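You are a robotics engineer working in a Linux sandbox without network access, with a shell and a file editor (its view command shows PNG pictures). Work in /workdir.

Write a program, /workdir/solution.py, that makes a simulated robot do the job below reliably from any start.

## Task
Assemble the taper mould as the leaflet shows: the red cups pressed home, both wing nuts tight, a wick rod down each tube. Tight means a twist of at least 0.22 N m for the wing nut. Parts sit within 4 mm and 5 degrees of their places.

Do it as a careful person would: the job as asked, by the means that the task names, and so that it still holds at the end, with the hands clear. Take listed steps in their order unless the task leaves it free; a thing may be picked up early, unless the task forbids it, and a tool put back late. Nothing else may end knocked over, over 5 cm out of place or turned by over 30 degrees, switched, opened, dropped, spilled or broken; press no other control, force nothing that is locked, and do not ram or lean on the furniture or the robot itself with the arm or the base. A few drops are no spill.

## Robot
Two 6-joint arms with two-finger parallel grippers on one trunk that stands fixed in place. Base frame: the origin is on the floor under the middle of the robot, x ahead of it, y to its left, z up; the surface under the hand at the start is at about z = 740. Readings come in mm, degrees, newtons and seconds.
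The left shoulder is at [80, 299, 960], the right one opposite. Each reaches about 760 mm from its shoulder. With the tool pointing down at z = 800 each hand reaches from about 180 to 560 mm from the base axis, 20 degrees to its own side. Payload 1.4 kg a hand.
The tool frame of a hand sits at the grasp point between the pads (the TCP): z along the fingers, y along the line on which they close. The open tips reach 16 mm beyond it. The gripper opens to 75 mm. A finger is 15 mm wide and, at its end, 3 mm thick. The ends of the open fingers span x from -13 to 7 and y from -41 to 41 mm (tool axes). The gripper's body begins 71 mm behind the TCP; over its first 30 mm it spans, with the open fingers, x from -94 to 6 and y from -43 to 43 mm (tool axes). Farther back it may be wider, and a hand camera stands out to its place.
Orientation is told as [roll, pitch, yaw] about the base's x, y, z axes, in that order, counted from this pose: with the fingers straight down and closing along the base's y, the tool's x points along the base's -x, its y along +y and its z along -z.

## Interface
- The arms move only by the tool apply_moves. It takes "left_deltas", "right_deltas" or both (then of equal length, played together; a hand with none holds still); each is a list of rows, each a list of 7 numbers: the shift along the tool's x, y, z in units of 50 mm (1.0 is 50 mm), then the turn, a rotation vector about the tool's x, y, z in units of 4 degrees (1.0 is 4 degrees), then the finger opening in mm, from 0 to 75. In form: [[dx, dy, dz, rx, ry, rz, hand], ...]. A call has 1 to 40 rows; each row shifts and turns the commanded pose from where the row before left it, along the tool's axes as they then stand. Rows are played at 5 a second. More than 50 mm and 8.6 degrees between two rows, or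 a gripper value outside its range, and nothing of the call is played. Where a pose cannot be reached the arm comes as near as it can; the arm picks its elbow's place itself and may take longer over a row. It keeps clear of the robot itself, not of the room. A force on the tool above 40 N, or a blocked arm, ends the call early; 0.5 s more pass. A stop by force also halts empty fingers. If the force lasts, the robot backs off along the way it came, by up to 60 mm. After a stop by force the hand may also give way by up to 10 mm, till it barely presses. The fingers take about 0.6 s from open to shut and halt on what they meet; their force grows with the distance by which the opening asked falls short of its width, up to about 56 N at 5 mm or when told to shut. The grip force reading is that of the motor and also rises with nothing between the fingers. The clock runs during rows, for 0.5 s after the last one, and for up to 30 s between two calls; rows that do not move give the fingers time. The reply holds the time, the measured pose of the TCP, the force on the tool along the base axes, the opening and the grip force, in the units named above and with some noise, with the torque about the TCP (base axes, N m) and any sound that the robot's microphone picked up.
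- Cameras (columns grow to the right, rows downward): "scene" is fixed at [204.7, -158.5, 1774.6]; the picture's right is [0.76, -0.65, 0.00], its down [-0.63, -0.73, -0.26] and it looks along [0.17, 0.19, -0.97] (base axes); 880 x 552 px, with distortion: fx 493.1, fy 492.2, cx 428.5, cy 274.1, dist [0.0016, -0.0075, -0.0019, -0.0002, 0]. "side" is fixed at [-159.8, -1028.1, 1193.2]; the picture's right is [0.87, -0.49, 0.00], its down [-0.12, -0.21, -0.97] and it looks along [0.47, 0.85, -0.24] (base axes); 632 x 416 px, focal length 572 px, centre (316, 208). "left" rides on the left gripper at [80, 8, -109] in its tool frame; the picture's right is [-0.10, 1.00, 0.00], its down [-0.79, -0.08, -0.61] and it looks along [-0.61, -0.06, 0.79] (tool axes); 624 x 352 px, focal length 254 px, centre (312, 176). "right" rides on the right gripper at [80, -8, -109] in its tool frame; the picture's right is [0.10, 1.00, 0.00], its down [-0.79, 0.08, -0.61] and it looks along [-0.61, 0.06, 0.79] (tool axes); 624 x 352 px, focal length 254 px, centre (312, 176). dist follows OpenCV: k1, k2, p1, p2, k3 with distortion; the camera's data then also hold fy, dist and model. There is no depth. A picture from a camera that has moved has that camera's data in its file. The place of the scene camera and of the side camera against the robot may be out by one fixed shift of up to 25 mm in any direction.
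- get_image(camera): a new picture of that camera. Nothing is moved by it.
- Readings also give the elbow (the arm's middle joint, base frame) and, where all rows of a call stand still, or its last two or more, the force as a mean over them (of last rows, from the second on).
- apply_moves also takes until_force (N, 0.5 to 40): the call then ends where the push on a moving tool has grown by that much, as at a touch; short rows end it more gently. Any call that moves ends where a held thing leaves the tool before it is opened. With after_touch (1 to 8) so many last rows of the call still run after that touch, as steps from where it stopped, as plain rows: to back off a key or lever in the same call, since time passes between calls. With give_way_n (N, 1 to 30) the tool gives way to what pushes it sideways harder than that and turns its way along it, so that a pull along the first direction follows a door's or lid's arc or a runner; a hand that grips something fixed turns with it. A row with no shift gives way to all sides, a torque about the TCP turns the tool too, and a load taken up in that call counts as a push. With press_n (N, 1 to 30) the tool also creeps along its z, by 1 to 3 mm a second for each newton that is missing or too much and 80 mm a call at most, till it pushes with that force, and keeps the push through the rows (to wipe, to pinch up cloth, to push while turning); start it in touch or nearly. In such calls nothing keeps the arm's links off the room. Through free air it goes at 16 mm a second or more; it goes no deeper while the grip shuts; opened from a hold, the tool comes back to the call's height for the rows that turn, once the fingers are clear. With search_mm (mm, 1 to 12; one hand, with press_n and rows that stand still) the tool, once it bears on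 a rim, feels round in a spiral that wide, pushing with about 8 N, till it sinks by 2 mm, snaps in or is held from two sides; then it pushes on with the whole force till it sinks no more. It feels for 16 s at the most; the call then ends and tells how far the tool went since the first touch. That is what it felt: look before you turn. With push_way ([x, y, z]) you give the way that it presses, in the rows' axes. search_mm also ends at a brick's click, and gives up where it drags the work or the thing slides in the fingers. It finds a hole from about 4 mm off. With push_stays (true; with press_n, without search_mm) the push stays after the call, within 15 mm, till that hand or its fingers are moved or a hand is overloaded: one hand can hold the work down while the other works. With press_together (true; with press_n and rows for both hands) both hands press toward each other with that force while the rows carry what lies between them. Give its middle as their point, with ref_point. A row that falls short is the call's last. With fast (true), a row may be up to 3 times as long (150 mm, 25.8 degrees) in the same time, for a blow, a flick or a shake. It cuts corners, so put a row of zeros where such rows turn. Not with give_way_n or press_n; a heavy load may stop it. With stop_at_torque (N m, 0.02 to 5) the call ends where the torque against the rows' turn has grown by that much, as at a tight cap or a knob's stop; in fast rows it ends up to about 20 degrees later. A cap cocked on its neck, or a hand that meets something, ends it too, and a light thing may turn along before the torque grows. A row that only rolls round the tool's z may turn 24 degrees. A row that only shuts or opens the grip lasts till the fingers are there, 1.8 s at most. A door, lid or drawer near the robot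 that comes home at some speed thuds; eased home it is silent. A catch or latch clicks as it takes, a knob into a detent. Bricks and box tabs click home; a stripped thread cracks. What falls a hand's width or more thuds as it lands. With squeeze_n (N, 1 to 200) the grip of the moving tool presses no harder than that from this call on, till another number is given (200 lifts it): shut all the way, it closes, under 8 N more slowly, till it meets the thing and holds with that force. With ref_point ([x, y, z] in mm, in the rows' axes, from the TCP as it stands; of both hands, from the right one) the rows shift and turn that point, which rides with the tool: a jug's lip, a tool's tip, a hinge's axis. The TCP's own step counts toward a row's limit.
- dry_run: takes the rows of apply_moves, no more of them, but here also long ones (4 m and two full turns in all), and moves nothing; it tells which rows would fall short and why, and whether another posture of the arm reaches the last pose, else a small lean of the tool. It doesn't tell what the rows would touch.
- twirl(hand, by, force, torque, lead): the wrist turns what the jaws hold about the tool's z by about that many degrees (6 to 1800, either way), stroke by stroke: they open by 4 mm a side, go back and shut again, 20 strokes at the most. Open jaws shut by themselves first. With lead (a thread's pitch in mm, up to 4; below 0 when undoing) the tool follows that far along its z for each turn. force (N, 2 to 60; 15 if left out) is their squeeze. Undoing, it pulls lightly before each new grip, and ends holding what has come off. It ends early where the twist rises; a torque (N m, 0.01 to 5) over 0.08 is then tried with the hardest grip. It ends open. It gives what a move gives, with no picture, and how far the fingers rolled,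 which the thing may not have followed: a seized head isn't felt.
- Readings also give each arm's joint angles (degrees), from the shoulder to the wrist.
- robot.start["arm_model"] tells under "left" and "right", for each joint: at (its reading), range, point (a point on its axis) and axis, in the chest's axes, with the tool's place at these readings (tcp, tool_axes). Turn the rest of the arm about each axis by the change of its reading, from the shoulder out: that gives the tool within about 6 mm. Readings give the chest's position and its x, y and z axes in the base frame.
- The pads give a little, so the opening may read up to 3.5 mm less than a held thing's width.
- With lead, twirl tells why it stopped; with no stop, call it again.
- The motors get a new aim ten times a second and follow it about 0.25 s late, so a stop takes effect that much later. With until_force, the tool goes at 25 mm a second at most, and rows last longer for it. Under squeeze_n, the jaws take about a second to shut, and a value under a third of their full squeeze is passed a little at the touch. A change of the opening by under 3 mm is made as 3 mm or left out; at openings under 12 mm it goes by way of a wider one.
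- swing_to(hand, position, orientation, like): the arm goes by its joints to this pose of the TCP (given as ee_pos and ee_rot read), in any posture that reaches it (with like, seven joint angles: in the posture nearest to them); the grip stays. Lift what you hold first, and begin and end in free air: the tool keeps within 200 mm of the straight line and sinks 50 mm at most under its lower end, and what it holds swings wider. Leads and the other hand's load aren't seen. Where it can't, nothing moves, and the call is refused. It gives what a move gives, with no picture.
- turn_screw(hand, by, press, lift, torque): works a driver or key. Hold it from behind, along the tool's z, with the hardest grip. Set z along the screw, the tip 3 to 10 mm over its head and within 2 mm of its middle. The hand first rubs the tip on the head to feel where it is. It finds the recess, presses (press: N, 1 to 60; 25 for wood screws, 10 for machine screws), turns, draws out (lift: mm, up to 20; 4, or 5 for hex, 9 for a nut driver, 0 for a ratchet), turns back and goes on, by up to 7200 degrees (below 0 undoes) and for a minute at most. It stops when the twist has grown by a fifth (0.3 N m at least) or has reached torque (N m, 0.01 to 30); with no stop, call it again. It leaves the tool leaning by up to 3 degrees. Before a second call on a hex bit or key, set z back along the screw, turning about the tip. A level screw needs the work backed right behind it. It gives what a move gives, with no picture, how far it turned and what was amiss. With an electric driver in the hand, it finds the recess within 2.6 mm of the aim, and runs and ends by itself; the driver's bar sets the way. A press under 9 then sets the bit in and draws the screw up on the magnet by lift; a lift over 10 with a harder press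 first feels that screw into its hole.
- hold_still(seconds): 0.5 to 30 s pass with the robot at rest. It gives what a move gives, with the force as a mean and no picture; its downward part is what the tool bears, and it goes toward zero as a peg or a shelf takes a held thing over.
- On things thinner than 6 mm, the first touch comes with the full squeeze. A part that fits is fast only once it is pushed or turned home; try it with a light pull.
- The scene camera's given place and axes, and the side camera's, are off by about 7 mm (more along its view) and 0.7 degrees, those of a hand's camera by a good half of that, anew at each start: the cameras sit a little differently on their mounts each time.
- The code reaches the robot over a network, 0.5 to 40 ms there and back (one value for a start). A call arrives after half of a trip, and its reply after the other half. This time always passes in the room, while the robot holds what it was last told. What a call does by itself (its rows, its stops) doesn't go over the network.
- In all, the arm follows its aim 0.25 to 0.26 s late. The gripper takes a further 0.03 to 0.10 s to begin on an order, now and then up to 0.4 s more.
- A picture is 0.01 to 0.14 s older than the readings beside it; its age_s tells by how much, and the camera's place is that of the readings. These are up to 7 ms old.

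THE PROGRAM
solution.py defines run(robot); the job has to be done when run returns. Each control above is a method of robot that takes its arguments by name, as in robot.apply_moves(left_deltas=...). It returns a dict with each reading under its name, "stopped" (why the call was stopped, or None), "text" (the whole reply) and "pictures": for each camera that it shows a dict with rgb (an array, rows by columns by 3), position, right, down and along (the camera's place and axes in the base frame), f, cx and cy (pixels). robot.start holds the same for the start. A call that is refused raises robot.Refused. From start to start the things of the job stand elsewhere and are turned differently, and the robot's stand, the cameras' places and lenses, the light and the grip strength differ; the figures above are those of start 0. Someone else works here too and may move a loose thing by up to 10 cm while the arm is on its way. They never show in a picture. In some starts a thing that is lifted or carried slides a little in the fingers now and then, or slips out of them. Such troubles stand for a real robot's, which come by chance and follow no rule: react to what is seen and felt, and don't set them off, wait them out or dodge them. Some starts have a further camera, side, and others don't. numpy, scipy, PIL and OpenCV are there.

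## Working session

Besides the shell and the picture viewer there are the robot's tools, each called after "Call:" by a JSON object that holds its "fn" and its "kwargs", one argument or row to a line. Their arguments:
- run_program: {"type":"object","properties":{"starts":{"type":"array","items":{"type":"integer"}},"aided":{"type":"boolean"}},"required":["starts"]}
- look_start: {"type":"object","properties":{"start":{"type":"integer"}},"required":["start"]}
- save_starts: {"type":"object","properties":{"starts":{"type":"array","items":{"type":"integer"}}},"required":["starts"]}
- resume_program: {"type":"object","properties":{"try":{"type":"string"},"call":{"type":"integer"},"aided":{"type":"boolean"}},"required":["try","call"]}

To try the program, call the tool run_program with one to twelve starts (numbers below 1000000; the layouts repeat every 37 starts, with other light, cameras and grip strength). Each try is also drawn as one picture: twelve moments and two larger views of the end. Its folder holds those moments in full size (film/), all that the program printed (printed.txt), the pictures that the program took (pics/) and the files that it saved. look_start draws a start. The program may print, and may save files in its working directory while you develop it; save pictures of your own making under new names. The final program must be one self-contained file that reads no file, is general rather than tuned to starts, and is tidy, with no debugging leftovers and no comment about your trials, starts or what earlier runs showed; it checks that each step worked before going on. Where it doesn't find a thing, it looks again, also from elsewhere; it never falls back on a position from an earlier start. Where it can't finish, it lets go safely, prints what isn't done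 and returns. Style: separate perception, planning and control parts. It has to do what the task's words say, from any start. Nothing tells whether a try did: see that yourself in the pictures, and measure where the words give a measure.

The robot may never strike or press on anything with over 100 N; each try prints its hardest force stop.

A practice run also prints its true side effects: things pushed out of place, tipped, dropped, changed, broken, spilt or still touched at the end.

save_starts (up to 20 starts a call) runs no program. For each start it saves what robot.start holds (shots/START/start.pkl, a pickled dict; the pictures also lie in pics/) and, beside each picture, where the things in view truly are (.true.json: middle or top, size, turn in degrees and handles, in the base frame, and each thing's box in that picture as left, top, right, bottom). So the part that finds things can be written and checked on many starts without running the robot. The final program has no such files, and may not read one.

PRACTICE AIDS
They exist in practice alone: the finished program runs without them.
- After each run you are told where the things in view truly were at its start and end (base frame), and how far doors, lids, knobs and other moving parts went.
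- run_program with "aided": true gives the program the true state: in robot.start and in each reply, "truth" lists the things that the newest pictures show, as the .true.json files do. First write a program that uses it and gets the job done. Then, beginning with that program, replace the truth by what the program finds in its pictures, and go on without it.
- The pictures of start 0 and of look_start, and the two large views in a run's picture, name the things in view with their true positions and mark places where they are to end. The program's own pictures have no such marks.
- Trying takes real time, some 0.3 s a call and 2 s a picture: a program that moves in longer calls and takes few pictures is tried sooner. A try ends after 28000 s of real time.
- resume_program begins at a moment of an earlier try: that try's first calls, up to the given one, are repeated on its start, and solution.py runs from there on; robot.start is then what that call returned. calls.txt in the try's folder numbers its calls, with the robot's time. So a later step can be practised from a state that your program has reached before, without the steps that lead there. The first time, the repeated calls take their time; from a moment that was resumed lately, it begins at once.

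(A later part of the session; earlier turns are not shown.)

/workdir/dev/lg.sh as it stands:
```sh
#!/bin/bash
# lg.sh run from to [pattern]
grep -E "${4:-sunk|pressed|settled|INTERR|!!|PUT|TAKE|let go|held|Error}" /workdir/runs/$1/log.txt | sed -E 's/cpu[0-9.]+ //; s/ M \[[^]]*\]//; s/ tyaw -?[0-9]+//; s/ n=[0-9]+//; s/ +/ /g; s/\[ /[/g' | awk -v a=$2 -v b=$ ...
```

```bash
cd /workdir; cat dev/src/i_plans.py
```

```text
# ======================================================================================================
# Planning: grips and moves
# ======================================================================================================


PLACES = {
    CUP: [pose(position=(0, y, BASE_TOP + 15)) for y in SOCKETS],
    TUBE: [pose(position=(0, y, 826.0)) for y in SOCKETS],
    PLATE: [pose(about(EZ, np.pi / 2), (0, 0, POST_TOP + 4))],
    NUT: [pose(position=(0, y, THREAD_START)) for y in STUDS],
    ROD: [pose(position=(0, y, 874.0)) for y in SOCKETS],
}
ENTRY = {CUP: 15.0, TUBE: 18.0, PLATE: 31.0, NUT: 16.0, ROD: 103.0}  # from where a part is lowered into its place
FINGER_ROOM, RELEASE_ROOM = 8.0, 5.0
REGRIP_COST = 8.0
# For turning, a nut is held by its hub, with the tool tipped so that the wrist stays over the stud.
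HUB_GRIP = pose(about(EY, -15 * DEG) @ FINGERS_DOWN, 1.5 * EZ) @ pose(position=(-1, 0, -13.5))
SWEEP, WING_ROOM = 95 * DEG, 52.0


@dataclass
class Grips:
    """Ways to hold a part: the tool's poses in the part's frame, and how poor each is."""

    tools: np.ndarray
    costs: np.ndarray

    def __getitem__(self, chosen):
        return Grips(self.tools[chosen], self.costs[chosen])


def make_grips(*families):
    """Each family: the turn about the part's z and x, the points taken and the pads' points, with costs."""
    tools, costs = [], []
    for spin, skew, points, pads in families:
        turned = about(EZ, spin * DEG) @ about(EX, skew * DEG) @ about(EY, np.arange(-180, 180, 7.5) * DEG) @ FINGERS_DOWN
        for *point, point_cost in points:
            for x, z, pad_cost in pads:
                tools.append(pose(turned, point) @ pose(position=(-x, 0, -z)))
                costs += [point_cost + pad_cost + abs(skew) / 10] * len(turned)
    return Grips(np.concatenate(tools), np.array(costs))


TIP_PADS = [(-1, 10, 0), (-0.5, 12, 0.6), (-7, 7.5, 0.3), (-6, 10, 1.0), (2.5, 12.5, 1.2)]
PLATE_POINTS = [(x, 0, 0, (x / 90) ** 2) for x in range(-120, 121, 30)]
GRIPS = {
    CUP: make_grips((0, 0, [(0, 0, 5, 0), (0, 0, 9, 0.3)], [(-1, 10, 0.2), (-3, 6, 0), (-1, 12.5, 1.5)])),
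    TUBE: make_grips((0, 0, [(0, 0, 25, 0), (0, 0, 8, 0.5)], [(-1, 9, 0.6), (-3, 3, 0), (-1, 12, 1.8)])),
    PLATE: make_grips(*[(0, skew, PLATE_POINTS, [(-1, 9, 0.6), (-4, 1, 0)]) for skew in (0, 14, -14, 22, -22)]),
    NUT: make_grips((0, 0, [(0, 0, 0.5, 0)], TIP_PADS[:2]), (90, 0, [(0, 0, 8.1, 1)], [(-2, 7, 0)])),
    ROD: make_grips((0, 0, [(0, 0, 3, 0)], [(-1, 9, 0)]), (90, 0, [(0, 0, 0, 1)], TIP_PADS[:3])),
}


def pinches(part, any_way):
    """Grips across a squat part as it lies: along its x, or from any side."""
    yaw, skew, tilt = grid(np.arange(0, 360, 15 if any_way else 180) * DEG, np.array([0, -12, 12, -24, 24])[:1 + 4 * any_way] * DEG,
                           np.arange(-48, 49, 12 if any_way else 4) * DEG)
    across = yaw_of(part.frame) + np.pi / 2
    rotations = about(EZ, across + yaw) @ about(EX, skew) @ about(EY, tilt) @ FINGERS_DOWN
    points, closing = carry(part.frame, part.kind.wires), rotations[..., 1]
    spans = closing @ points.T
    ends = np.stack([np.exp((sign * spans - (sign * spans).max(1, keepdims=True)) / 0.7) for sign in (1, -1)], 1)
    contacts = ends @ points / ends.sum(-1, keepdims=True)
    opposed = angle_between(contacts[:, 0] - contacts[:, 1], closing) < 28 * DEG
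    contacts = np.where(opposed[:, None, None], contacts, part.middle)
    lowest = np.take_along_axis(contacts, contacts[..., 2:].argmin(1)[:, None], 1)[:, 0]
    lowest += closing * ((spans.max(1) + spans.min(1)) / 2 - (lowest * closing).sum(1))[:, None]
    sideways = np.arange(-10, 11, 2.0)[:, None, None] * unit(np.cross(closing, EZ))
    tools = shifted(pose(rotations, lowest) @ pose(position=(2, 0, -7)), sideways)
    tools = shifted(tools, np.maximum(1 - tip_clearance(tools, np.ptp(spans, axis=1) + 2 * FINGER_ROOM), 0)[..., None] * EZ)
    edges = faces(FINGER_PAD[:, ::2])
    margins = -(carry(invert(tools), contacts)[..., ::2] @ edges[:, :2].T + edges[:, 2]).max(-1).max(-1)
    best = (np.minimum(margins, 4) - 0.01 * norm(sideways)).argmax(0), np.arange(len(yaw))
    costs = 3.0 * ~opposed + abs(np.sin(yaw)) + np.maximum(2.5 - margins[best], 0) ** 2 / 2
    return Grips(invert(part.frame) @ tools[best], costs)[margins[best] > -0.5]


def tip_clearance(tools, openings):
    """How high the fingertips stay over the ground as they open this wide."""
    sides = (np.asarray(openings)[..., None] / 2 + 3) * np.array([-1, -0.5, 0.5, 1])
    points = (carry(tools, FINGER_PAD)[..., None, :, :] + sides[..., None, None] * tools[..., None, None, :3, 1])
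    return (points[..., 2] - ground(points)).min((-1, -2))


def widths(kind, tools):
    """How wide a part is between the fingers, for poses of the tool in its frame."""
    return np.ptp(tools[..., :3, 1] @ kind.vertices.T, axis=-1)


def displaced(grip, meant, actual):
    """The grip that results from another tool pose than was meant; the fingers centre the part and square it."""
    return grip @ nudged(np.eye(4), difference(invert(meant) @ actual, np.eye(4)) * (1, 0, 1, 0, 1, 0))


@dataclass
class Taking:
    """A plan to take a part, with the cost of all that follows from it."""

    cost: float = np.inf
    side: str = None
    part: Part = None
    tool: np.ndarray = None
    grip: np.ndarray = None  # the tool's pose in the part's frame once the fingers have shut

    @property
    def opening(self):
        return widths(self.part.kind, invert(self.part.frame) @ self.tool) + 2 * FINGER_ROOM


@dataclass
class Putting:
    """A plan to put a held part into a place or, without one, down for a new grip."""

    cost: float = np.inf
    goal: np.ndarray = None
    place: int = None


@dataclass
class Turning:
    """A plan to turn a nut. The hand rolls round an axis that leans toward its shoulder as far as it has to."""

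    cost: float = np.inf
    side: str = None
    azimuth: float = 0.0
    lean: float = 0.0

    @property
    def attitude(self):
        return about(EZ, self.azimuth) @ about(EY, -self.lean)

    def tools(self, centre, rolls):
        return pose(self.attitude @ about(EZ, rolls), centre) @ HUB_GRIP

    def roll(self, tool):
        return yaw_of(self.attitude.T @ rot(tool @ invert(HUB_GRIP)))

    def first_roll(self, nut):
        """The roll farthest back at which the wings lie between the fingers."""
        return SWEEP - (SWEEP + self.azimuth - yaw_of(nut.frame)) % np.pi


def spins(kind, free=False):
    """The turns about a part's z that make no difference."""
    return pose(about(EZ, np.arange(0, 360, 15 if kind.round or free else 180) * DEG))


def lift_height(part):
    """How far a part has to be lifted straight up before it can be carried off."""
    if stands(part, ROD):
        return ENTRY[ROD] if abs(part.frame[1, 3]) < BASE[:, 1].max() else RACK[:, 2].max() - MAT_TOP + 7
    return 30.0


def cheapest(plans):
    return min(plans, key=lambda plan: plan.cost)


class Planner:
    """Chooses the arm, the grip and the way of each move."""

    def __init__(self, workspace, models):
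        self.workspace, self.models = workspace, models

    def obstacles(self, but=None):
        """All but one part. Once the guide plate is on, it and the tubes are as firm as a floor."""
        parts = [part for part in self.workspace.parts if part is not but]
        firm = [part for part in parts if part.place is not None and part.kind in (PLATE, TUBE)
                and self.workspace.mounted(PLATE)]
        room = [self.workspace.platform + np.sign(PLATFORM - PLATFORM.mean(0)) * 12] + (self.workspace.leaflet or [])
        return Obstacles([piece for part in parts if part not in firm for piece in part.pieces] + FIXTURES + room,
                         FLOORS + [part.pieces[0] for part in firm])

    def rate(self, side, tools, openings, rise, obstacles, costs, keep=3, target=None):
        """For a table of tool poses, the cheapest of each column that can be reached from straight above.

        The hand has to be clear of the obstacles whether open or shut, and of the target while it is open.
        Gives the costs and the rows.
        """
        model, shape = self.models[side], tools.shape[:2]
        costs = np.where(slant(tools) < 62 * DEG, costs + np.zeros(shape), np.inf)
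        live = np.isfinite(costs)
        joints = np.zeros((3, *shape, 6))
        joints[:, live] = model.solve(shifted(tools[live], np.array([0, 0.4, 1])[:, None, None] * rise * EZ))[0]
        costs[live] += strain(model, joints[0, live]) + strain(model, joints[2, live]) / 2 + joints[0, live, 5] ** 2 / 5
        openings = openings + np.zeros(shape)
        checked = ~np.isfinite(costs) | (openings > WIDE_OPEN)
        costs[checked] = np.inf
        for _ in range(4):
            rank = np.argsort(np.argsort(np.where(checked, np.inf, costs), 0), 0)
            due = ~checked & (rank < keep) & (costs < np.where(checked, costs, np.inf).min(0) - 0.2)
            if due.any():
                wide = arm_balls(model, joints[:, due], openings[due])
                shut = arm_balls(model, joints[:2, due], np.maximum(openings[due] - 2.3 * FINGER_ROOM, 0))
                gaps = obstacles.gaps(np.r_[wide, shut], at_work=True).min(0)
                gaps = gaps if target is None else np.minimum(gaps, target.gaps(wide).min(0))
                crowding = 2 * np.maximum((GOOD_GAP - gaps) / (GOOD_GAP - LEAST_GAP), 0) ** 2
                costs[due] += np.where(gaps > LEAST_GAP, crowding, np.inf)
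                checked |= due
        costs[~checked] = np.inf
        return costs.min(0), costs.argmin(0)

    def takings(self, side, part, grips, obstacles):
        """The cost of taking a part with each grip, and the tool's poses for it.

        The fingers may come askew to the flag of a standing rod; they turn it as they shut.
        """
        kind, frame = part.kind, part.frame
        if kind.round and part.tilt > 3 * DEG:
            frame = pose(about(EZ, np.arctan2(frame[1, 2], frame[0, 2])) @ about(EY, part.tilt), pos(frame))
        turns = spins(kind, free=stands(part, ROD)) if grips is GRIPS[kind] else (invert(frame) @ part.frame)[None]
        tools = (frame @ turns)[:, None] @ grips.tools
        skew = np.arcsin(abs(tools[..., 2, 1]).clip(0, 1))
        costs = grips.costs + (slant(tools) / (45 * DEG)) ** 2 + np.where(skew < 40 * DEG, (skew / (25 * DEG)) ** 2, np.inf)
        if stands(part, ROD):
            askew = abs(turns[:, 1, :1]) * np.where(abs(grips.tools[:, 1, 1]) > 0.5, 1, 10)
            costs = costs + np.where(askew < 0.8, 2 * askew ** 2, np.inf)
        openings = widths(kind, turns[:, None] @ grips.tools) + 2 * FINGER_ROOM
        costs, rows = self.rate(side, tools, openings, lift_height(part), obstacles, costs,
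                                target=Obstacles(part.pieces, []))
        return costs, tools[rows, np.arange(len(rows))]

    def fittings(self, side, kind, place, grips, obstacles):
        """The cost of putting a part into its place with each grip, and the part's poses for it."""
        goals = PLACES[kind][place] @ spins(kind, free=kind is NUT)
        tools = goals[:, None] @ grips.tools
        costs = (slant(tools) / (25 * DEG if kind in (CUP, NUT) else 35 * DEG)) ** 2
        costs += (norm(pos(grips.tools)[:, :2]) / 28) ** 2 * (kind is PLATE)
        costs[slant(tools) > (33 if kind is NUT else 53) * DEG] = np.inf
        openings = widths(kind, grips.tools) + 2 * RELEASE_ROOM
        costs, rows = self.rate(side, tools, openings, max(ENTRY[kind], 25), obstacles, costs)
        return costs, goals[rows]

    def spots(self, part):
        """Free places on the mat to put a part down at: some that both arms reach, and some handy for each."""
        x, y = grid(np.arange(-120, 141, 15.0), np.arange(-270, 281, 15.0))
        places = np.c_[x, y]
        boxes = bounds(self.workspace.pieces(part) + FIXTURES + [BASE] + RESTS)[..., :2]
        room = norm(np.maximum(boxes[:, 0] - places[:, None], places[:, None] - boxes[:, 1]).clip(0)).min(1)
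        room = room - min(part.kind.radius, 25)
        costs = np.where(room > 8, 4 * np.maximum(1 - room / 45, 0) ** 2, np.inf)
        reaches = np.array([norm(places - pos(model.shoulder())[:2]) for model in self.models.values()])
        chosen = []
        for awkwardness in [reaches.max(0), abs(reaches[0] - 400), abs(reaches[1] - 400)] * 3:
            best = np.argmin(costs + awkwardness / 50)
            if np.isfinite(costs[best]):
                chosen.append(np.r_[places[best], MAT_TOP])
                costs[norm(places - places[best]) < 40] = np.inf
        return chosen

    def rests(self, part):
        """Groups of poses in which a part could wait for a new grip, the most useful first."""
        def free(frames):
            balls = np.pad(carry(frames, kind.wires), ((0, 0), (0, 0), (0, 1)))
            return frames[others.gaps(balls) > 8]

        kind, others = part.kind, Obstacles(self.workspace.pieces(part) + FIXTURES, [])
        if kind is ROD:
            yield [PLACES[ROD][place] for place in self.free_places(ROD)[:-1]]
        if kind is PLATE:
            yield free(shifted(resting_plate(), np.array([(-23, y, 0) for y in (42, -42, 0)])))
        spots = self.spots(part)
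        for rotation in [swing(up, EZ) for up in kind.rests[:2]] * bool(spots):
            yaws = np.arange(12) * 150 if rotation[2, 2] < 0.99 else [0] if kind.round else (0, 90, 45, 135)
            frames = np.array([pose(about(EZ, yaw * DEG) @ rotation, spot) for spot in spots for yaw in yaws])
            frames = lowered(kind, shifted(frames, -rot(frames) @ kind.middle))
            yield free(frames[(ground(carry(frames, kind.wires)) == MAT_TOP).all(1)])

    def settings(self, side, kind, rest, grips, obstacles):
        """The cost of putting a part down with each grip so that it comes to a rest, and its poses for it.

        A squat part may be let go tipped; it rights itself.
        """
        turns = spins(kind) if axis_of(rest)[2] > 0.9 or kind.round else np.eye(4)[None]
        frames, tips = (rest @ turns)[:, None], np.array([0, 10, 19, 26, 32, 37])[:, None, None] * DEG
        if kind is not NUT and (kind is not CUP or axis_of(rest)[2] < 0.9):
            tips = tips[:1]
        tools = frames @ grips.tools
        rotations = turn(unit(np.cross(axis_of(tools), -EZ)) * np.minimum(tips, slant(tools))[..., None]) @ rot(frames)
        positions = carry(rest, kind.middle) - rotations @ kind.middle
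        positions[..., 2] = carry(rest, kind.vertices)[:, 2].min() - (rotations[..., 2, :] @ kind.vertices.T).min(-1)
        goals = pose(rotations, positions).reshape(-1, len(grips.costs), 4, 4)
        tools = goals @ grips.tools
        costs = np.repeat((tips[:, 0] / (17 * DEG)) ** 2, len(turns), 0) + (slant(tools) / (45 * DEG)) ** 2
        openings = widths(kind, grips.tools) + 2 * RELEASE_ROOM
        falls = np.maximum(1 - tip_clearance(tools, openings), 0)
        goals, tools = (shifted(frames, falls[..., None] * EZ) for frames in (goals, tools))
        costs = np.where((abs(tools[..., 2, 1]) < 0.6) & (falls < 8), costs + (falls / 2.5) ** 2, np.inf)
        costs, rows = self.rate(side, tools, openings, lift_height(Part(kind, rest)), obstacles, costs, keep=5)
        return costs, goals[rows, np.arange(len(rows))]

    def free_places(self, kind):
        return [place for place in range(kind.count) if place not in self.workspace.mounted(kind)]

    def finishes(self, side, kind, grips, obstacles):
        """For each grip, the best way straight into a free place. Rods fill the tube farthest from the rack first."""
        options = [(*self.fittings(side, kind, place, grips, obstacles), place)
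                   for place in self.free_places(kind)[-1 if kind is ROD else 0:]]
        return [cheapest(Putting(costs[i], goals[i], place) for costs, goals, place in options)
                for i in range(len(grips.costs))]

    def prospect(self, part, obstacles, finish_costs):
        """The cost of going on with a part that waits somewhere, by the better arm."""
        pinched = part.kind is NUT and part.tilt > 30 * DEG
        grips = pinches(part, False) if pinched else GRIPS[part.kind]
        awry = slant(grips.tools) / DEG
        righting = np.where(awry < (86 if pinched else 76), 4 + (np.maximum(awry - 55, 0) / 12) ** 2, 2 * REGRIP_COST)
        return min((self.takings(side, part, grips, obstacles)[0]
                    + np.minimum(np.inf if pinched else finish_costs[side], REGRIP_COST + righting)).min()
                   for side in self.models)

    def detours(self, side, part, grips, obstacles, finish_costs):
        """For each grip, the best way to put a part down so that either arm can go on from there."""
        kind, best = part.kind, [Putting()] * len(grips.costs)
        for rests in self.rests(part):
            found = 0
            for rest in rests:
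                costs, goals = self.settings(side, kind, rest, grips, obstacles)
                if np.isfinite(costs).any():
                    waiting = Part(kind, rest)
                    prospect = min(self.prospect(waiting, obstacles, finish_costs), 4 * REGRIP_COST)
                    best = [cheapest([old, Putting(REGRIP_COST + cost + prospect, goal)])
                            for old, cost, goal in zip(best, costs, goals)]
                    found += prospect < REGRIP_COST + (4 if axis_of(rest)[2] > 0.9 else 8)
                    if found > 2:
                        return best
            if found:
                break
        return best

    def finish_costs(self, kind, obstacles):
        return {side: np.array([putting.cost for putting in self.finishes(side, kind, GRIPS[kind], obstacles)])
                for side in self.models}

    def plan_taking(self, parts, sides=SIDES):
        """The best way to take one of these parts of a kind: for its place if that can be, else for a detour."""
        kind, obstacles = parts[0].kind, {part: self.obstacles(but=part) for part in parts}
        finish_costs, best = self.finish_costs(kind, obstacles[parts[0]]), Taking()
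        for any_way in (False, True)[:2 if kind in (CUP, NUT) else 1]:
            options = []
            for part in parts:
                grips = pinches(part, any_way) if any_way or (kind is NUT and part.tilt > 30 * DEG) else GRIPS[kind]
                options += [(side, part, grips, *self.takings(side, part, grips, obstacles[part]))
                            for side in sides if len(grips.costs)]
            for side, part, grips, costs, tools in options:
                if grips is GRIPS[kind]:
                    i = np.argmin(costs + finish_costs[side])
                    best = cheapest([best, Taking(costs[i] + finish_costs[side][i], side, part, tools[i], grips.tools[i])])
            for side, part, grips, costs, tools in sorted(options, key=lambda option: option[3].min()):
                if best.cost > REGRIP_COST + costs.min() + 4:
                    chosen = np.argsort(costs)[:min(70, np.isfinite(costs).sum())]
                    detours = self.detours(side, part, grips[chosen], obstacles[part], finish_costs)
                    best = cheapest([best] + [Taking(costs[i] + detour.cost, side, part, tools[i], grips.tools[i])
                                              for i, detour in zip(chosen, detours)])
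                    if best.cost < 2 * REGRIP_COST + 8:
                        break
            if np.isfinite(best.cost):
                break
        return best

    def revised(self, plan):
        """A plan to take a part, made to fit what the latest picture shows of it."""
        part, before = plan.part, plan.part.frame
        if part not in self.workspace.parts:
            raise Interrupted("the part isn't where it was")
        self.workspace.sharpen(part)
        change, ideal = difference(part.frame, before), part.frame @ invert(before) @ plan.tool
        tools = np.stack([ideal, pose(rot(plan.tool), pos(ideal))])[int(stands(part, ROD)):]
        costs = self.rate(plan.side, tools[None], plan.opening, lift_height(part), self.obstacles(but=part), 0.0)[0]
        slight = norm(change[:3]) < 2.5 and norm(change[3:]) < 8 * DEG
        if norm(change[:3]) > 15 or norm(change[3:]) > 15 * DEG or not (slight or np.isfinite(costs).any()):
            raise Interrupted("the part lies otherwise than it seemed")
        plan.tool = tools[0 if costs[0] < costs[-1] + 0.5 else -1]
        plan.grip = displaced(plan.grip, ideal, plan.tool)
        return plan

    def plan_turning(self, nut):
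        obstacles, centre, plans = self.obstacles(but=nut), pos(PLACES[NUT][nut.place]) - 3 * EZ, []
        for side, model in self.models.items():
            x, y, _ = centre - pos(model.shoulder())
            for lean in np.arange(0, 17, 2) * DEG:
                plan = Turning(0.0, side, np.arctan2(y, x), lean)
                tools = plan.tools(centre, np.linspace(-SWEEP, SWEEP, 13))
                plan.cost = self.rate(side, tools[None], WING_ROOM, 15, obstacles, 0.0)[0].max() + (lean / (8 * DEG)) ** 2
                plans.append(plan)
        return cheapest(plans)

    def viewpoint(self, point, poorness, screens, distances):
        """The side and the joints for a close look at a point; poorness rates the directions to the camera."""
        yaw, skew, tilt, distance = grid(np.arange(0, 360, 15) * DEG, np.array([-25, 0, 25]) * DEG,
                                         np.arange(-45, 46, 15) * DEG, distances)
        rotations = about(EZ, yaw) @ about(EX, skew) @ about(EY, tilt) @ FINGERS_DOWN
        obstacles, best = self.obstacles(), (np.inf, None, None)
        for side in SIDES:
            seat = self.models[side].seat()
            tools = pose(rotations, point) @ pose(position=-carry(seat, distance[:, None] * (0, -0.1, 1)))
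            eyes = pos(tools @ seat)
            costs = poorness(unit(eyes - point)) + 20 * screened(point, eyes, screens) + distance / 50
            costs += np.where(pos(tools)[:, 2] > point[2] + 30, (slant(tools) / (45 * DEG)) ** 2, np.inf)
            cost, row = self.rate(side, tools[:, None], WIDE_OPEN, 10, obstacles, costs[:, None], keep=20)
            best = min(best, (cost[0], side, self.models[side].solve(tools[row[0]])[0]), key=lambda entry: entry[0])
        return best[1:]

    def plan_putting(self, side, part, grip):
        """The best way on with a part that is held with this pose of the tool in its frame."""
        grips, obstacles = Grips(grip[None], np.zeros(1)), self.obstacles(but=part)
        plans = self.finishes(side, part.kind, grips, obstacles)
        if plans[0].cost > REGRIP_COST + 4:
            plans += self.detours(side, part, grips, obstacles, self.finish_costs(part.kind, obstacles))
        return cheapest(plans)
```

```bash
cd /workdir; for s in 111 112 113 117 122 127 132 146; do echo "$s $(tail -1 runs/022_start$s/log.txt) $(stat -c %y runs/022_start$s/log.txt | cut -c12-19) first $(stat -c %y runs/022_start$s/views/000.pkl | cut -c12-19) views $(ls runs/022_start$s/views | wc -l)"; done; df -h /workdir | tail -1; du -sh runs; cat dev/src/m_arm.py
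```

```text
111  344  665 cpu 33 18:40:14 first 18:15:21 views 64
112  824 1924 cpu 88 19:13:54 first 18:15:20 views 149
113  424  890 cpu 61 18:38:02 first 18:15:23 views 98
117  384  674 cpu 27 18:37:57 first 18:15:40 views 65
122  640 1096 cpu 68 18:46:29 first 18:15:38 views 159
127  340  579 cpu 56 18:29:11 first 18:15:21 views 87
132  680 1470 cpu 65 18:56:34 first 18:15:38 views 139
146  564 1163 cpu 57 18:45:43 first 18:15:37 views 123
/dev/vda        252G   12G   71G  14% /
5.9G	runs
# ======================================================================================================
# Control: one arm
# ======================================================================================================

JOINT_STIFFNESS = np.array([80, 80, 80, 10, 10, 10]) * 1e3
JOINT_DRAG = np.array([0.25, 0.7, 0.6, 0.45, 0.42, 0.44]) * DEG
ROWS_PER_CALL = 40
ROW_UNITS = np.repeat([50, 4 * DEG], 3)
ROW_GRAIN = np.repeat([0.1, 0.01 * DEG], 3)  # rows in whole steps of this are followed exactly
SHAKE = JOINT_DRAG * (1.6, 1, -1, 1, 1, 1)


class Interrupted(Exception):
    """A move didn't end as planned."""


def check(stopped):
    if stopped:
        raise Interrupted(stopped)


def within_row_limits(start, commands):
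    """The joint vectors, with further ones between those that lie too far apart for one row."""
    starts = np.r_[start[None], commands[:-1]]
    steps = difference(forward(commands), forward(starts))
    counts = np.maximum(norm(steps[:, :3]) / 47, norm(steps[:, 3:]) / (8.3 * DEG)).astype(int) + 1
    return np.concatenate([np.linspace(a, b, count + 1)[1:] for a, b, count in zip(starts, commands, counts)])


class Arm:
    """Moves one arm by its joints, keeps track of what it was last told, and learns where it truly is."""

    def __init__(self, robot, side, board, random):
        self.robot, self.side, self.random, self.sounds = robot, side, random, ""
        self._read(robot.start)
        self.command, self.command_known = self.joints, False
        self.opening, self.bias = WIDE_OPEN, np.zeros(6)
        picture = robot.start["pictures"][side]
        seat = invert(shoulder_frame(side) @ forward(self.joints)) @ View(picture).camera
        self.model = ArmModel(invert(board) @ shoulder_frame(side), seat)

    def _read(self, reply):
        def reading(name):
            return np.array(reply[f"{self.side}_{name}"], float)

        joints = read_joints(self.side, reading("joint angles"))
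        reported = invert(shoulder_frame(self.side)) @ read_pose(reading("ee_pos"), reading("ee_rot"))
        weights = 1 / np.r_[np.full(3, 0.12), np.full(3, 0.08 * DEG)]
        slopes, gap = jacobian(joints) * weights[:, None], difference(reported, forward(joints)) * weights
        self.joints = joints + np.linalg.solve(slopes.T @ slopes + np.eye(6) / (0.07 * DEG) ** 2, slopes.T @ gap)
        self.force, self.moment = reading("wrist_force"), reading("moment")
        self.width, self.grip_force, self.reply = float(reading("gripper_width")), reading("finger_force"), reply
        self.sounds += " ".join(line for line in reply["text"].splitlines() if line.startswith("heard"))

    @property
    def play_sides(self):
        return np.tanh((self.command - self.joints) / (0.15 * DEG))

    @property
    def tool(self):
        return self.model.tool(self.joints, self.play_sides)

    def play(self, commands, opening=None, **options):
        """Plays one row for each commanded joint vector. Gives the reason if the robot stopped it early."""
        self.opening = self.opening if opening is None else float(np.clip(opening, 0, WIDE_OPEN))
        commands = within_row_limits(self.command, np.array(commands))
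        for first in range(0, len(commands), ROWS_PER_CALL):
            rows, frame = [], forward(self.command)
            for goal in forward(commands[first:first + ROWS_PER_CALL]):
                step = (difference(invert(frame) @ goal, np.eye(4)) / ROW_GRAIN).round() * ROW_GRAIN
                frame = frame @ nudged(np.eye(4), step)
                rows.append([*(step / ROW_UNITS).tolist(), self.opening])
            self._read(self.robot.apply_moves(**{f"{self.side}_deltas": rows}, **options))
            self.command = inverse(frame)[0]
            if self.reply["stopped"]:
                self.command, self.command_known = self.joints, False
                return self.reply["stopped"]
        return None

    def rest(self, rows=1, opening=None, **options):
        return self.play([self.command] * rows, opening, **options)

    def anchor(self):
        """Tells the robot the present pose outright, so that the rows start from a known one. In free air only."""
        frame = shoulder_frame(self.side) @ forward(self.joints)
        joints = self.joints
        try:
            self._read(self.robot.swing_to(hand=self.side, position=pos(frame).tolist(),
                                           orientation=pose_angles(frame).tolist()))
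        except self.robot.Refused:
            return
        self.command, self.command_known = joints, not self.reply["stopped"]

    def paced(self, path, speed):
        """Rows along a path of joint vectors, eased at both ends, at about this many mm for each row."""
        path = np.r_[self.command[None], path]
        frames = forward(path)
        steps = difference(frames[1:], frames[:-1])
        lengths = np.max([norm(steps[:, :3]), 290 * norm(steps[:, 3:]), 290 * abs(np.diff(path, axis=0)).max(1)], 0)
        run = np.r_[0, np.cumsum(lengths + 1e-6)]
        count = int(run[-1] / speed) + 2
        pace = np.minimum(1, np.minimum(np.arange(count) + 1, count - np.arange(count)) / 2.5)
        stations = np.cumsum(pace) / pace.sum() * run[-1]
        return np.stack([np.interp(stations, run, column) for column in path.T], 1)

    def follow(self, path, speed=30.0, opening=None, **options):
        """Moves along a path of joint readings, leading each joint by what its friction holds it back."""
        path = np.r_[self.joints[None], path]
        lead, leads = self.command - self.joints - self.bias, []
        for step in np.diff(path, axis=0):
            lead = np.clip(lead + 3 * step, -JOINT_DRAG, JOINT_DRAG)
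            leads.append(lead)
        return self.play(self.paced(path[1:] + self.bias + leads, speed), opening, **options)

    def shake(self, path, rocking=SHAKE, **options):
        """Rocks the joints as they go along a path, and less and less at its end, so that friction leaves them there."""
        swings = np.r_[np.full(len(path) - 1, 1.6), np.linspace(1.6, 0.6, 7), 0]
        path = np.r_[path, [path[-1]] * 7]
        return self.play(path + (swings * (-1.0) ** np.arange(len(swings))[::-1])[:, None] * rocking, **options)

    def creep(self, tools, point=(0, 0, 0), **options):
        """Shakes along poses near the present one. The first joint, whose play is the worst, stays where it is.

        The others make up for it at a point that rides with the tool. Gives the readings that they aimed at.
        """
        joints = self.model.solve(tools)[0]
        slopes = jacobian(self.joints, point) * np.repeat([1, 40], 3)[:, None]
        lack = joints[:, 0] - self.joints[0] - self.model.values[ArmModel.PLAY][0] * self.play_sides[0]
        joints[:, 1:] += lack[:, None] * np.linalg.lstsq(slopes[:, 1:], slopes[:, 0], rcond=None)[0]
        commands = np.c_[np.full(len(joints), self.command[0]), (joints + self.bias)[:, 1:]]
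        check(self.shake(commands, SHAKE * (np.arange(6) > 0), **options))
        return joints[-1]

    def miss(self, goal, point):
        return norm((carry(self.tool, point) - carry(goal, point)) * (1, 1, 0.5))

    def settle(self, goal, point=(0, 0, 0), tolerance=0.6, tries=4):
        """Brings a point that rides with the tool to its place at the goal pose."""
        for attempt in range(tries):
            aimed = self.model.solve(goal)[0]
            if attempt == 0 and abs(aimed[0] - self.joints[0]) > 0.25 * DEG:
                check(self.shake((aimed + self.bias)[None]))
            else:
                aimed = self.creep(goal[None], point)
            self.bias[1:] += (aimed - self.joints)[1:] * (0.6 if attempt == 0 else 0.4)
            if self.miss(goal, point) < tolerance:
                break

    def sink(self, goal, point=(0, 0, 0), step=2.5, **options):
        """Creeps straight down to a pose."""
        height = max(pos(self.tool)[2] - pos(goal)[2], 0)
        heights = np.linspace(height, 0, int(height / step) + 2)[1:]
        self.creep(shifted(goal, heights[:, None] * EZ), point, **options)

    def line(self, goal, start=None):
        """The joint readings along a straight way of the tool."""
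        start = self.tool if start is None else start
        step = difference(goal, start)
        count = int(max(norm(step[:3]), 290 * norm(step[3:])) / 8) + 1
        return self.model.solve(blend(start, goal, np.arange(1, count + 1) / count))[0]

    def yielding(self, force, point=(0, 0, 0), torque=(0, 0, 0)):
        """How far the command has to lead the joints for the tool to exert this force (N) and torque (N m)."""
        axes = rot(self.model.shoulder())
        return np.r_[force @ axes, 1e3 * (torque @ axes)] @ jacobian(self.joints, point) / JOINT_STIFFNESS

    def picture(self):
        """A view of the hand's camera, with the hand itself hidden, placed by what is known of the arm."""
        picture = self.robot.get_image(camera=self.side)["pictures"][self.side]
        view = View(picture)
        if self.width > WIDE_OPEN - 1 and len(self.model.seat_sightings) < 6:
            fit = locate_seat(picture, self.model.nominal_seat)
            if fit.share > 0.6:
                self.model.learn_seat(fit.frame, fit.information)
        view.camera = self.model.seat()
        view.hide(finger_pieces(self.width), 5)
        view.hide(HAND_BODY, 16)
        view.camera = self.model.camera(self.joints, self.play_sides)
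        return view

    def locate(self, view):
        """Finds from the board where the camera of the latest view truly was. Tells whether that is known well."""
        doubt = self.model.camera_doubt(self.joints, self.play_sides)
        fit = locate_camera(view, doubt, self.random)
        view.fit = fit
        if fit.surprise > 60 or fit.found < 0.45 * fit.sought - 8:
            return False
        if fit.found < 50:
            return np.trace(doubt[:3, :3]) < 1.5 ** 2
        self.model.learn(self.joints, self.play_sides, fit.frame, fit.information)
        view.camera = fit.frame
        return True
```

```bash
cd /workdir; W=200 dev/lg.sh 022_start111 95 136 "sunk|pressed|settled|INTERR|!!|PUT|TAKE|let go|stirred"; echo; W=200 dev/lg.sh 022_start117 40 110 "sunk|pressed|INTERR|!!|PUT|TAKE|let go|stirred"; echo;  grep -h "pressed" runs/022_*/log.txt | cut -c1-150 | head -30; grep -h -B1 "pressed" runs/022_start13*/log.txt | head
```

```text
 95 174 settled [0.7 0.8 1.2] tcp [0.8 424.7 781.4] sl 37 F [-2.7 -1.6 0.9] w 48.0 g 0
 96 178 sunk [-0.6 1. -1.8] tcp [-0.5 424.9 761.4] sl 37 F [0.7 0.4 -0.4] w 48.0 g 0
 99 181 PUT 0 cost 4.4 [0. -78. 782.] slant 52
 105 197 settled [-0.2 0.1 -0.9] tcp [-4.4 -74. 807. ] sl 52 F [-0.7 -0.4 -0.4] w 28.1 g 4
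 107 201 sunk [0.6 1. 6.1] tcp [-3.5 -73.1 799. ] sl 52 F [-2.9 3. 2.2] w 31.4 g 9
 108 209 stirred 2.0 2.2 tcp [-4.8 -74.2 795.1] sl 52 F [-0.9 0.7 0.4] w 31.4 g 9
 109 212 sunk [-0.8 -0.5 1.9] tcp [-4.9 -74.5 794.8] sl 52 F [-1.7 2.8 2. ] w 31.4 g 10
 111 215 !! stopped in row 4 (left hand): the arm was blocked; the commanded pose is now the measured one
 112 216 INTERR Trying again: the cup doesn't snap in.
 115 219 PUT 0 cost 4.4 [0. -78. 782.] slant 52
 121 229 settled [0.7 0.8 0. ] tcp [-3.3 -73.1 807.9] sl 52 F [-0.3 0.2 -0.5] w 31.0 g 42
 125 236 settled [0.5 0.4 -0.1] tcp [-3.6 -73.5 807.8] sl 52 F [-0.3 -0.2 0.4] w 31.0 g 42
 127 240 sunk [0.3 -1.4 8.2] tcp [-3.7 -75.1 801.1] sl 53 F [-2.8 1.2 2.1] w 31.0 g 42
 128 248 stirred 2.0 6.6 tcp [-3.9 -74.4 799.5] sl 53 F [-2.1 1.3 1. ] w 31.0 g 42
 129 251 sunk [-0.3 -1.1 6.2] tcp [-4.3 -74.7 799.1] sl 53 F [-1.8 2.7 2.7] w 31.0 g 42
 130 259 stirred 3.0 2.4 tcp [-4.3 -74. 795.2] sl 53 F [-0.5 0.2 0.7] w 31.0 g 42
 131 262 sunk [-0.4 -0.2 2.1] tcp [-4.3 -74. 794.9] sl 52 F [-0.6 0.8 2.2] w 31.0 g 42
 133 264 !! stopped in row 4 (left hand): the arm was blocked; the commanded pose is now the measured one
 134 265 INTERR Trying again: the cup doesn't snap in.

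 40 81 sunk [-0.8 -1.9 1.4] tcp [-91.3 142.6 783.2] sl 7 F [0.3 0.6 0.5] w 48.0 g 0
 43 85 PUT 1 cost 0.1 [0. -26. 782.] slant 7
 50 98 sunk [-1.2 0.2 2.1] tcp [-5. -27.1 799.6] sl 7 F [0. 0. 1.] w 31.6 g 7
 53 102 !! heard: snap
 54 103 pressed tcp [-3.3 -28.6 797.5] sl 8 F [3.6 1.6 2.3] w 31.0 g 45
 55 104 let go cup [0.6 -27.5 782.1] tilt 1 err [0.6 -1.5 0.1] ttilt 0 tcp [-4.6 -29.2 797.5] sl 7 F [-0.5 0.3 0. ] w 42.0 g 0
 57 105 TAKE right cup [-116.8 293.2 767.5] tilt 0 err [0.2 0.2 -0.5] ttilt 0 cost 2.2 slant 30 open 48
 64 119 sunk [0.3 2.5 4.1] tcp [-120.7 291.5 783.6] sl 31 F [0.2 0.4 -0.8] w 48.0 g 0
 67 122 PUT 2 cost 1.5 [0. 26. 782.] slant 31
 80 148 sunk [4.1 1.3 8.5] tcp [-0.3 27. 806.7] sl 31 F [0.3 0.1 2.2] w 31.4 g 7
 81 157 stirred 2.0 3.7 tcp [-4.3 27.4 801.9] sl 30 F [0.8 0.8 -1.3] w 31.4 g 7
 82 159 sunk [2. -2. 2.8] tcp [-2.1 23.8 800.9] sl 31 F [-0.3 0.4 -1. ] w 31.4 g 7
 86 165 !! stopped in row 4 (right hand): the arm was blocked; the commanded pose is now the measured one
 87 166 INTERR Trying again: the cup doesn't snap in.
 90 169 PUT 2 cost 1.5 [0. 26. 782.] slant 31
 103 192 sunk [1. 0.5 4.8] tcp [-3.3 26.5 802.9] sl 31 F [-0.1 -0.3 0.3] w 31.0 g 45
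 107 197 !! stopped in row 4 (right hand): the arm was blocked; the commanded pose is now the measured one
 108 198 INTERR Trying again: the cup doesn't snap in.

  57  111   pressed tcp [  0.5  77.9 797.2] sl 0 F [ 0.5 -1.6  0.6] M [ 8 -8 -1] w 30.7 g 42
  85  157   pressed tcp [  0.   27.8 796.7] sl 0 F [-1.1 -0.4 -2.3] M [-16 -15   4] w 31.0 g 41
  64  126   pressed tcp [ -1.3  78.5 796.4] sl 8 F [-0.9 -0.7 -1. ] M [ 9 -6  2] w 31.0 g 42
 144  304   pressed tcp [ -2.8  26.5 793.9] sl 15 F [-0.6 -0.2  0.6] M [ -3 -23   4] w 31.0 g 42
 176  358   pressed tcp [ -4.6 -23.6 794.7] sl 23 F [ 2.2 -0.9 -2.3] M [-8 34  0] w 31.0 g 41
 209  423   pressed tcp [ -1.8 -75.4 797.4] sl 31 F [-0.1 -0.5 -2. ] M [-2 -2 -1] w 30.8 g 42
  71  136   pressed tcp [ -0.2 -76.6 797.3] sl 1 F [-0.1 -1.2 -0.6] M [-7  4  5] w 30.6 g 44
 102  194   pressed tcp [ -0.2  78.7 797.9] sl 0 F [-0.1 -0.6 -2.8] M [0 1 2] w 31.0 g 43
 130  241   pressed tcp [ -2.2  26.1 795.6] sl 8 F [0.6 0.1 0.4] M [-1 -4  2] w 31.0 g 43
 170  310   pressed tcp [ -1.5 -24.3 797. ] sl 16 F [-1.3  1.   0.5] M [1 4 1] w 31.0 g 42
  54  103   pressed tcp [ -3.3 -28.6 797.5] sl 8 F [3.6 1.6 2.3] M [-35  19  -4] w 31.0 g 45
  63  116   pressed tcp [ -0.6 -77.5 796.4] sl 0 F [ 0.5  1.2 -2.1] M [-15   1  -1] w 31.0 g 40
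  95  167   pressed tcp [ -0.8  77.1 797.2] sl 0 F [1.1 0.3 1.2] M [-2  7 -2] w 30.7 g 40
 135  232   pressed tcp [ -0.9  26.3 797.1] sl 0 F [-1.3  2.5 -2.1] M [-12  -8   1] w 31.0 g 39
 168  288   pressed tcp [ -0.  -26.1 797.7] sl 8 F [ 0.1 -0.7 -0.6] M [-1  3  3] w 31.0 g 40
  56  112   pressed tcp [  0.4  77.9 797. ] sl 0 F [ 1.3 -0.5  1.4] M [ 2  7 -4] w 30.9 g 40
  86  159   pressed tcp [  0.7  25.  796.3] sl 0 F [-1.8  0.1 -0.3] M [9 1 0] w 31.0 g 40
 114  206   pressed tcp [ -0.2 -24.  795.9] sl 7 F [-1.4  0.6  0.3] M [  4 -30   5] w 31.0 g 40
 144  257   pressed tcp [  0.9 -73.2 794.7] sl 23 F [-0.8  0.4 -1. ] M [-10  -3   3] w 30.8 g 41
  62  120   pressed tcp [ -1.7  78.8 794.1] sl 0 F [-0.6  0.3 -2.1] M [-7  5  1] w 31.0 g 44
  95  174   pressed tcp [ -1.2 -25.1 796.9] sl 7 F [ 3.  -2.   1.3] M [-5 27 -2] w 31.0 g 45
 126  224   pressed tcp [ -1.5  29.1 794.4] sl 15 F [-0.2  0.1 -1.3] M [ 1 -4 -1] w 31.1 g 45
 171  310   pressed tcp [ -0.1 -78.1 796.6] sl 8 F [0.2 0.9 0.5] M [-13  -2   0] w 30.8 g 44
  55  101   pressed tcp [ -0.3 -78.  797.7] sl 1 F [1.6 1.5 2.6] M [-20   6  -3] w 30.7 g 43
  85  154   pressed tcp [ -0.9  78.7 796.4] sl 0 F [-0.7  0.3 -2.8] M [-4  0  4] w 31.0 g 42
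 117  208   pressed tcp [ -1.2  26.9 796.3] sl 8 F [-3.3  3.4 -2.5] M [ -6 -18  -1] w 31.0 g 44
 164  299   pressed tcp [  0.6 -27.1 797.3] sl 1 F [0.6 1.2 1.6] M [-1  2 -1] w 31.0 g 43
  61  119    !!  heard: snap
  62  120   pressed tcp [ -1.7  78.8 794.1] sl 0 F [-0.6  0.3 -2.1] M [-7  5  1] w 31.0 g 44
--
  94  173    !!  heard: snap
  95  174   pressed tcp [ -1.2 -25.1 796.9] sl 7 F [ 3.  -2.   1.3] M [-5 27 -2] w 31.0 g 45
--
 125  223    !!  heard: snap
 126  224   pressed tcp [ -1.5  29.1 794.4] sl 15 F [-0.2  0.1 -1.3] M [ 1 -4 -1] w 31.1 g 45
--
 170  308    !!  heard: snap
```

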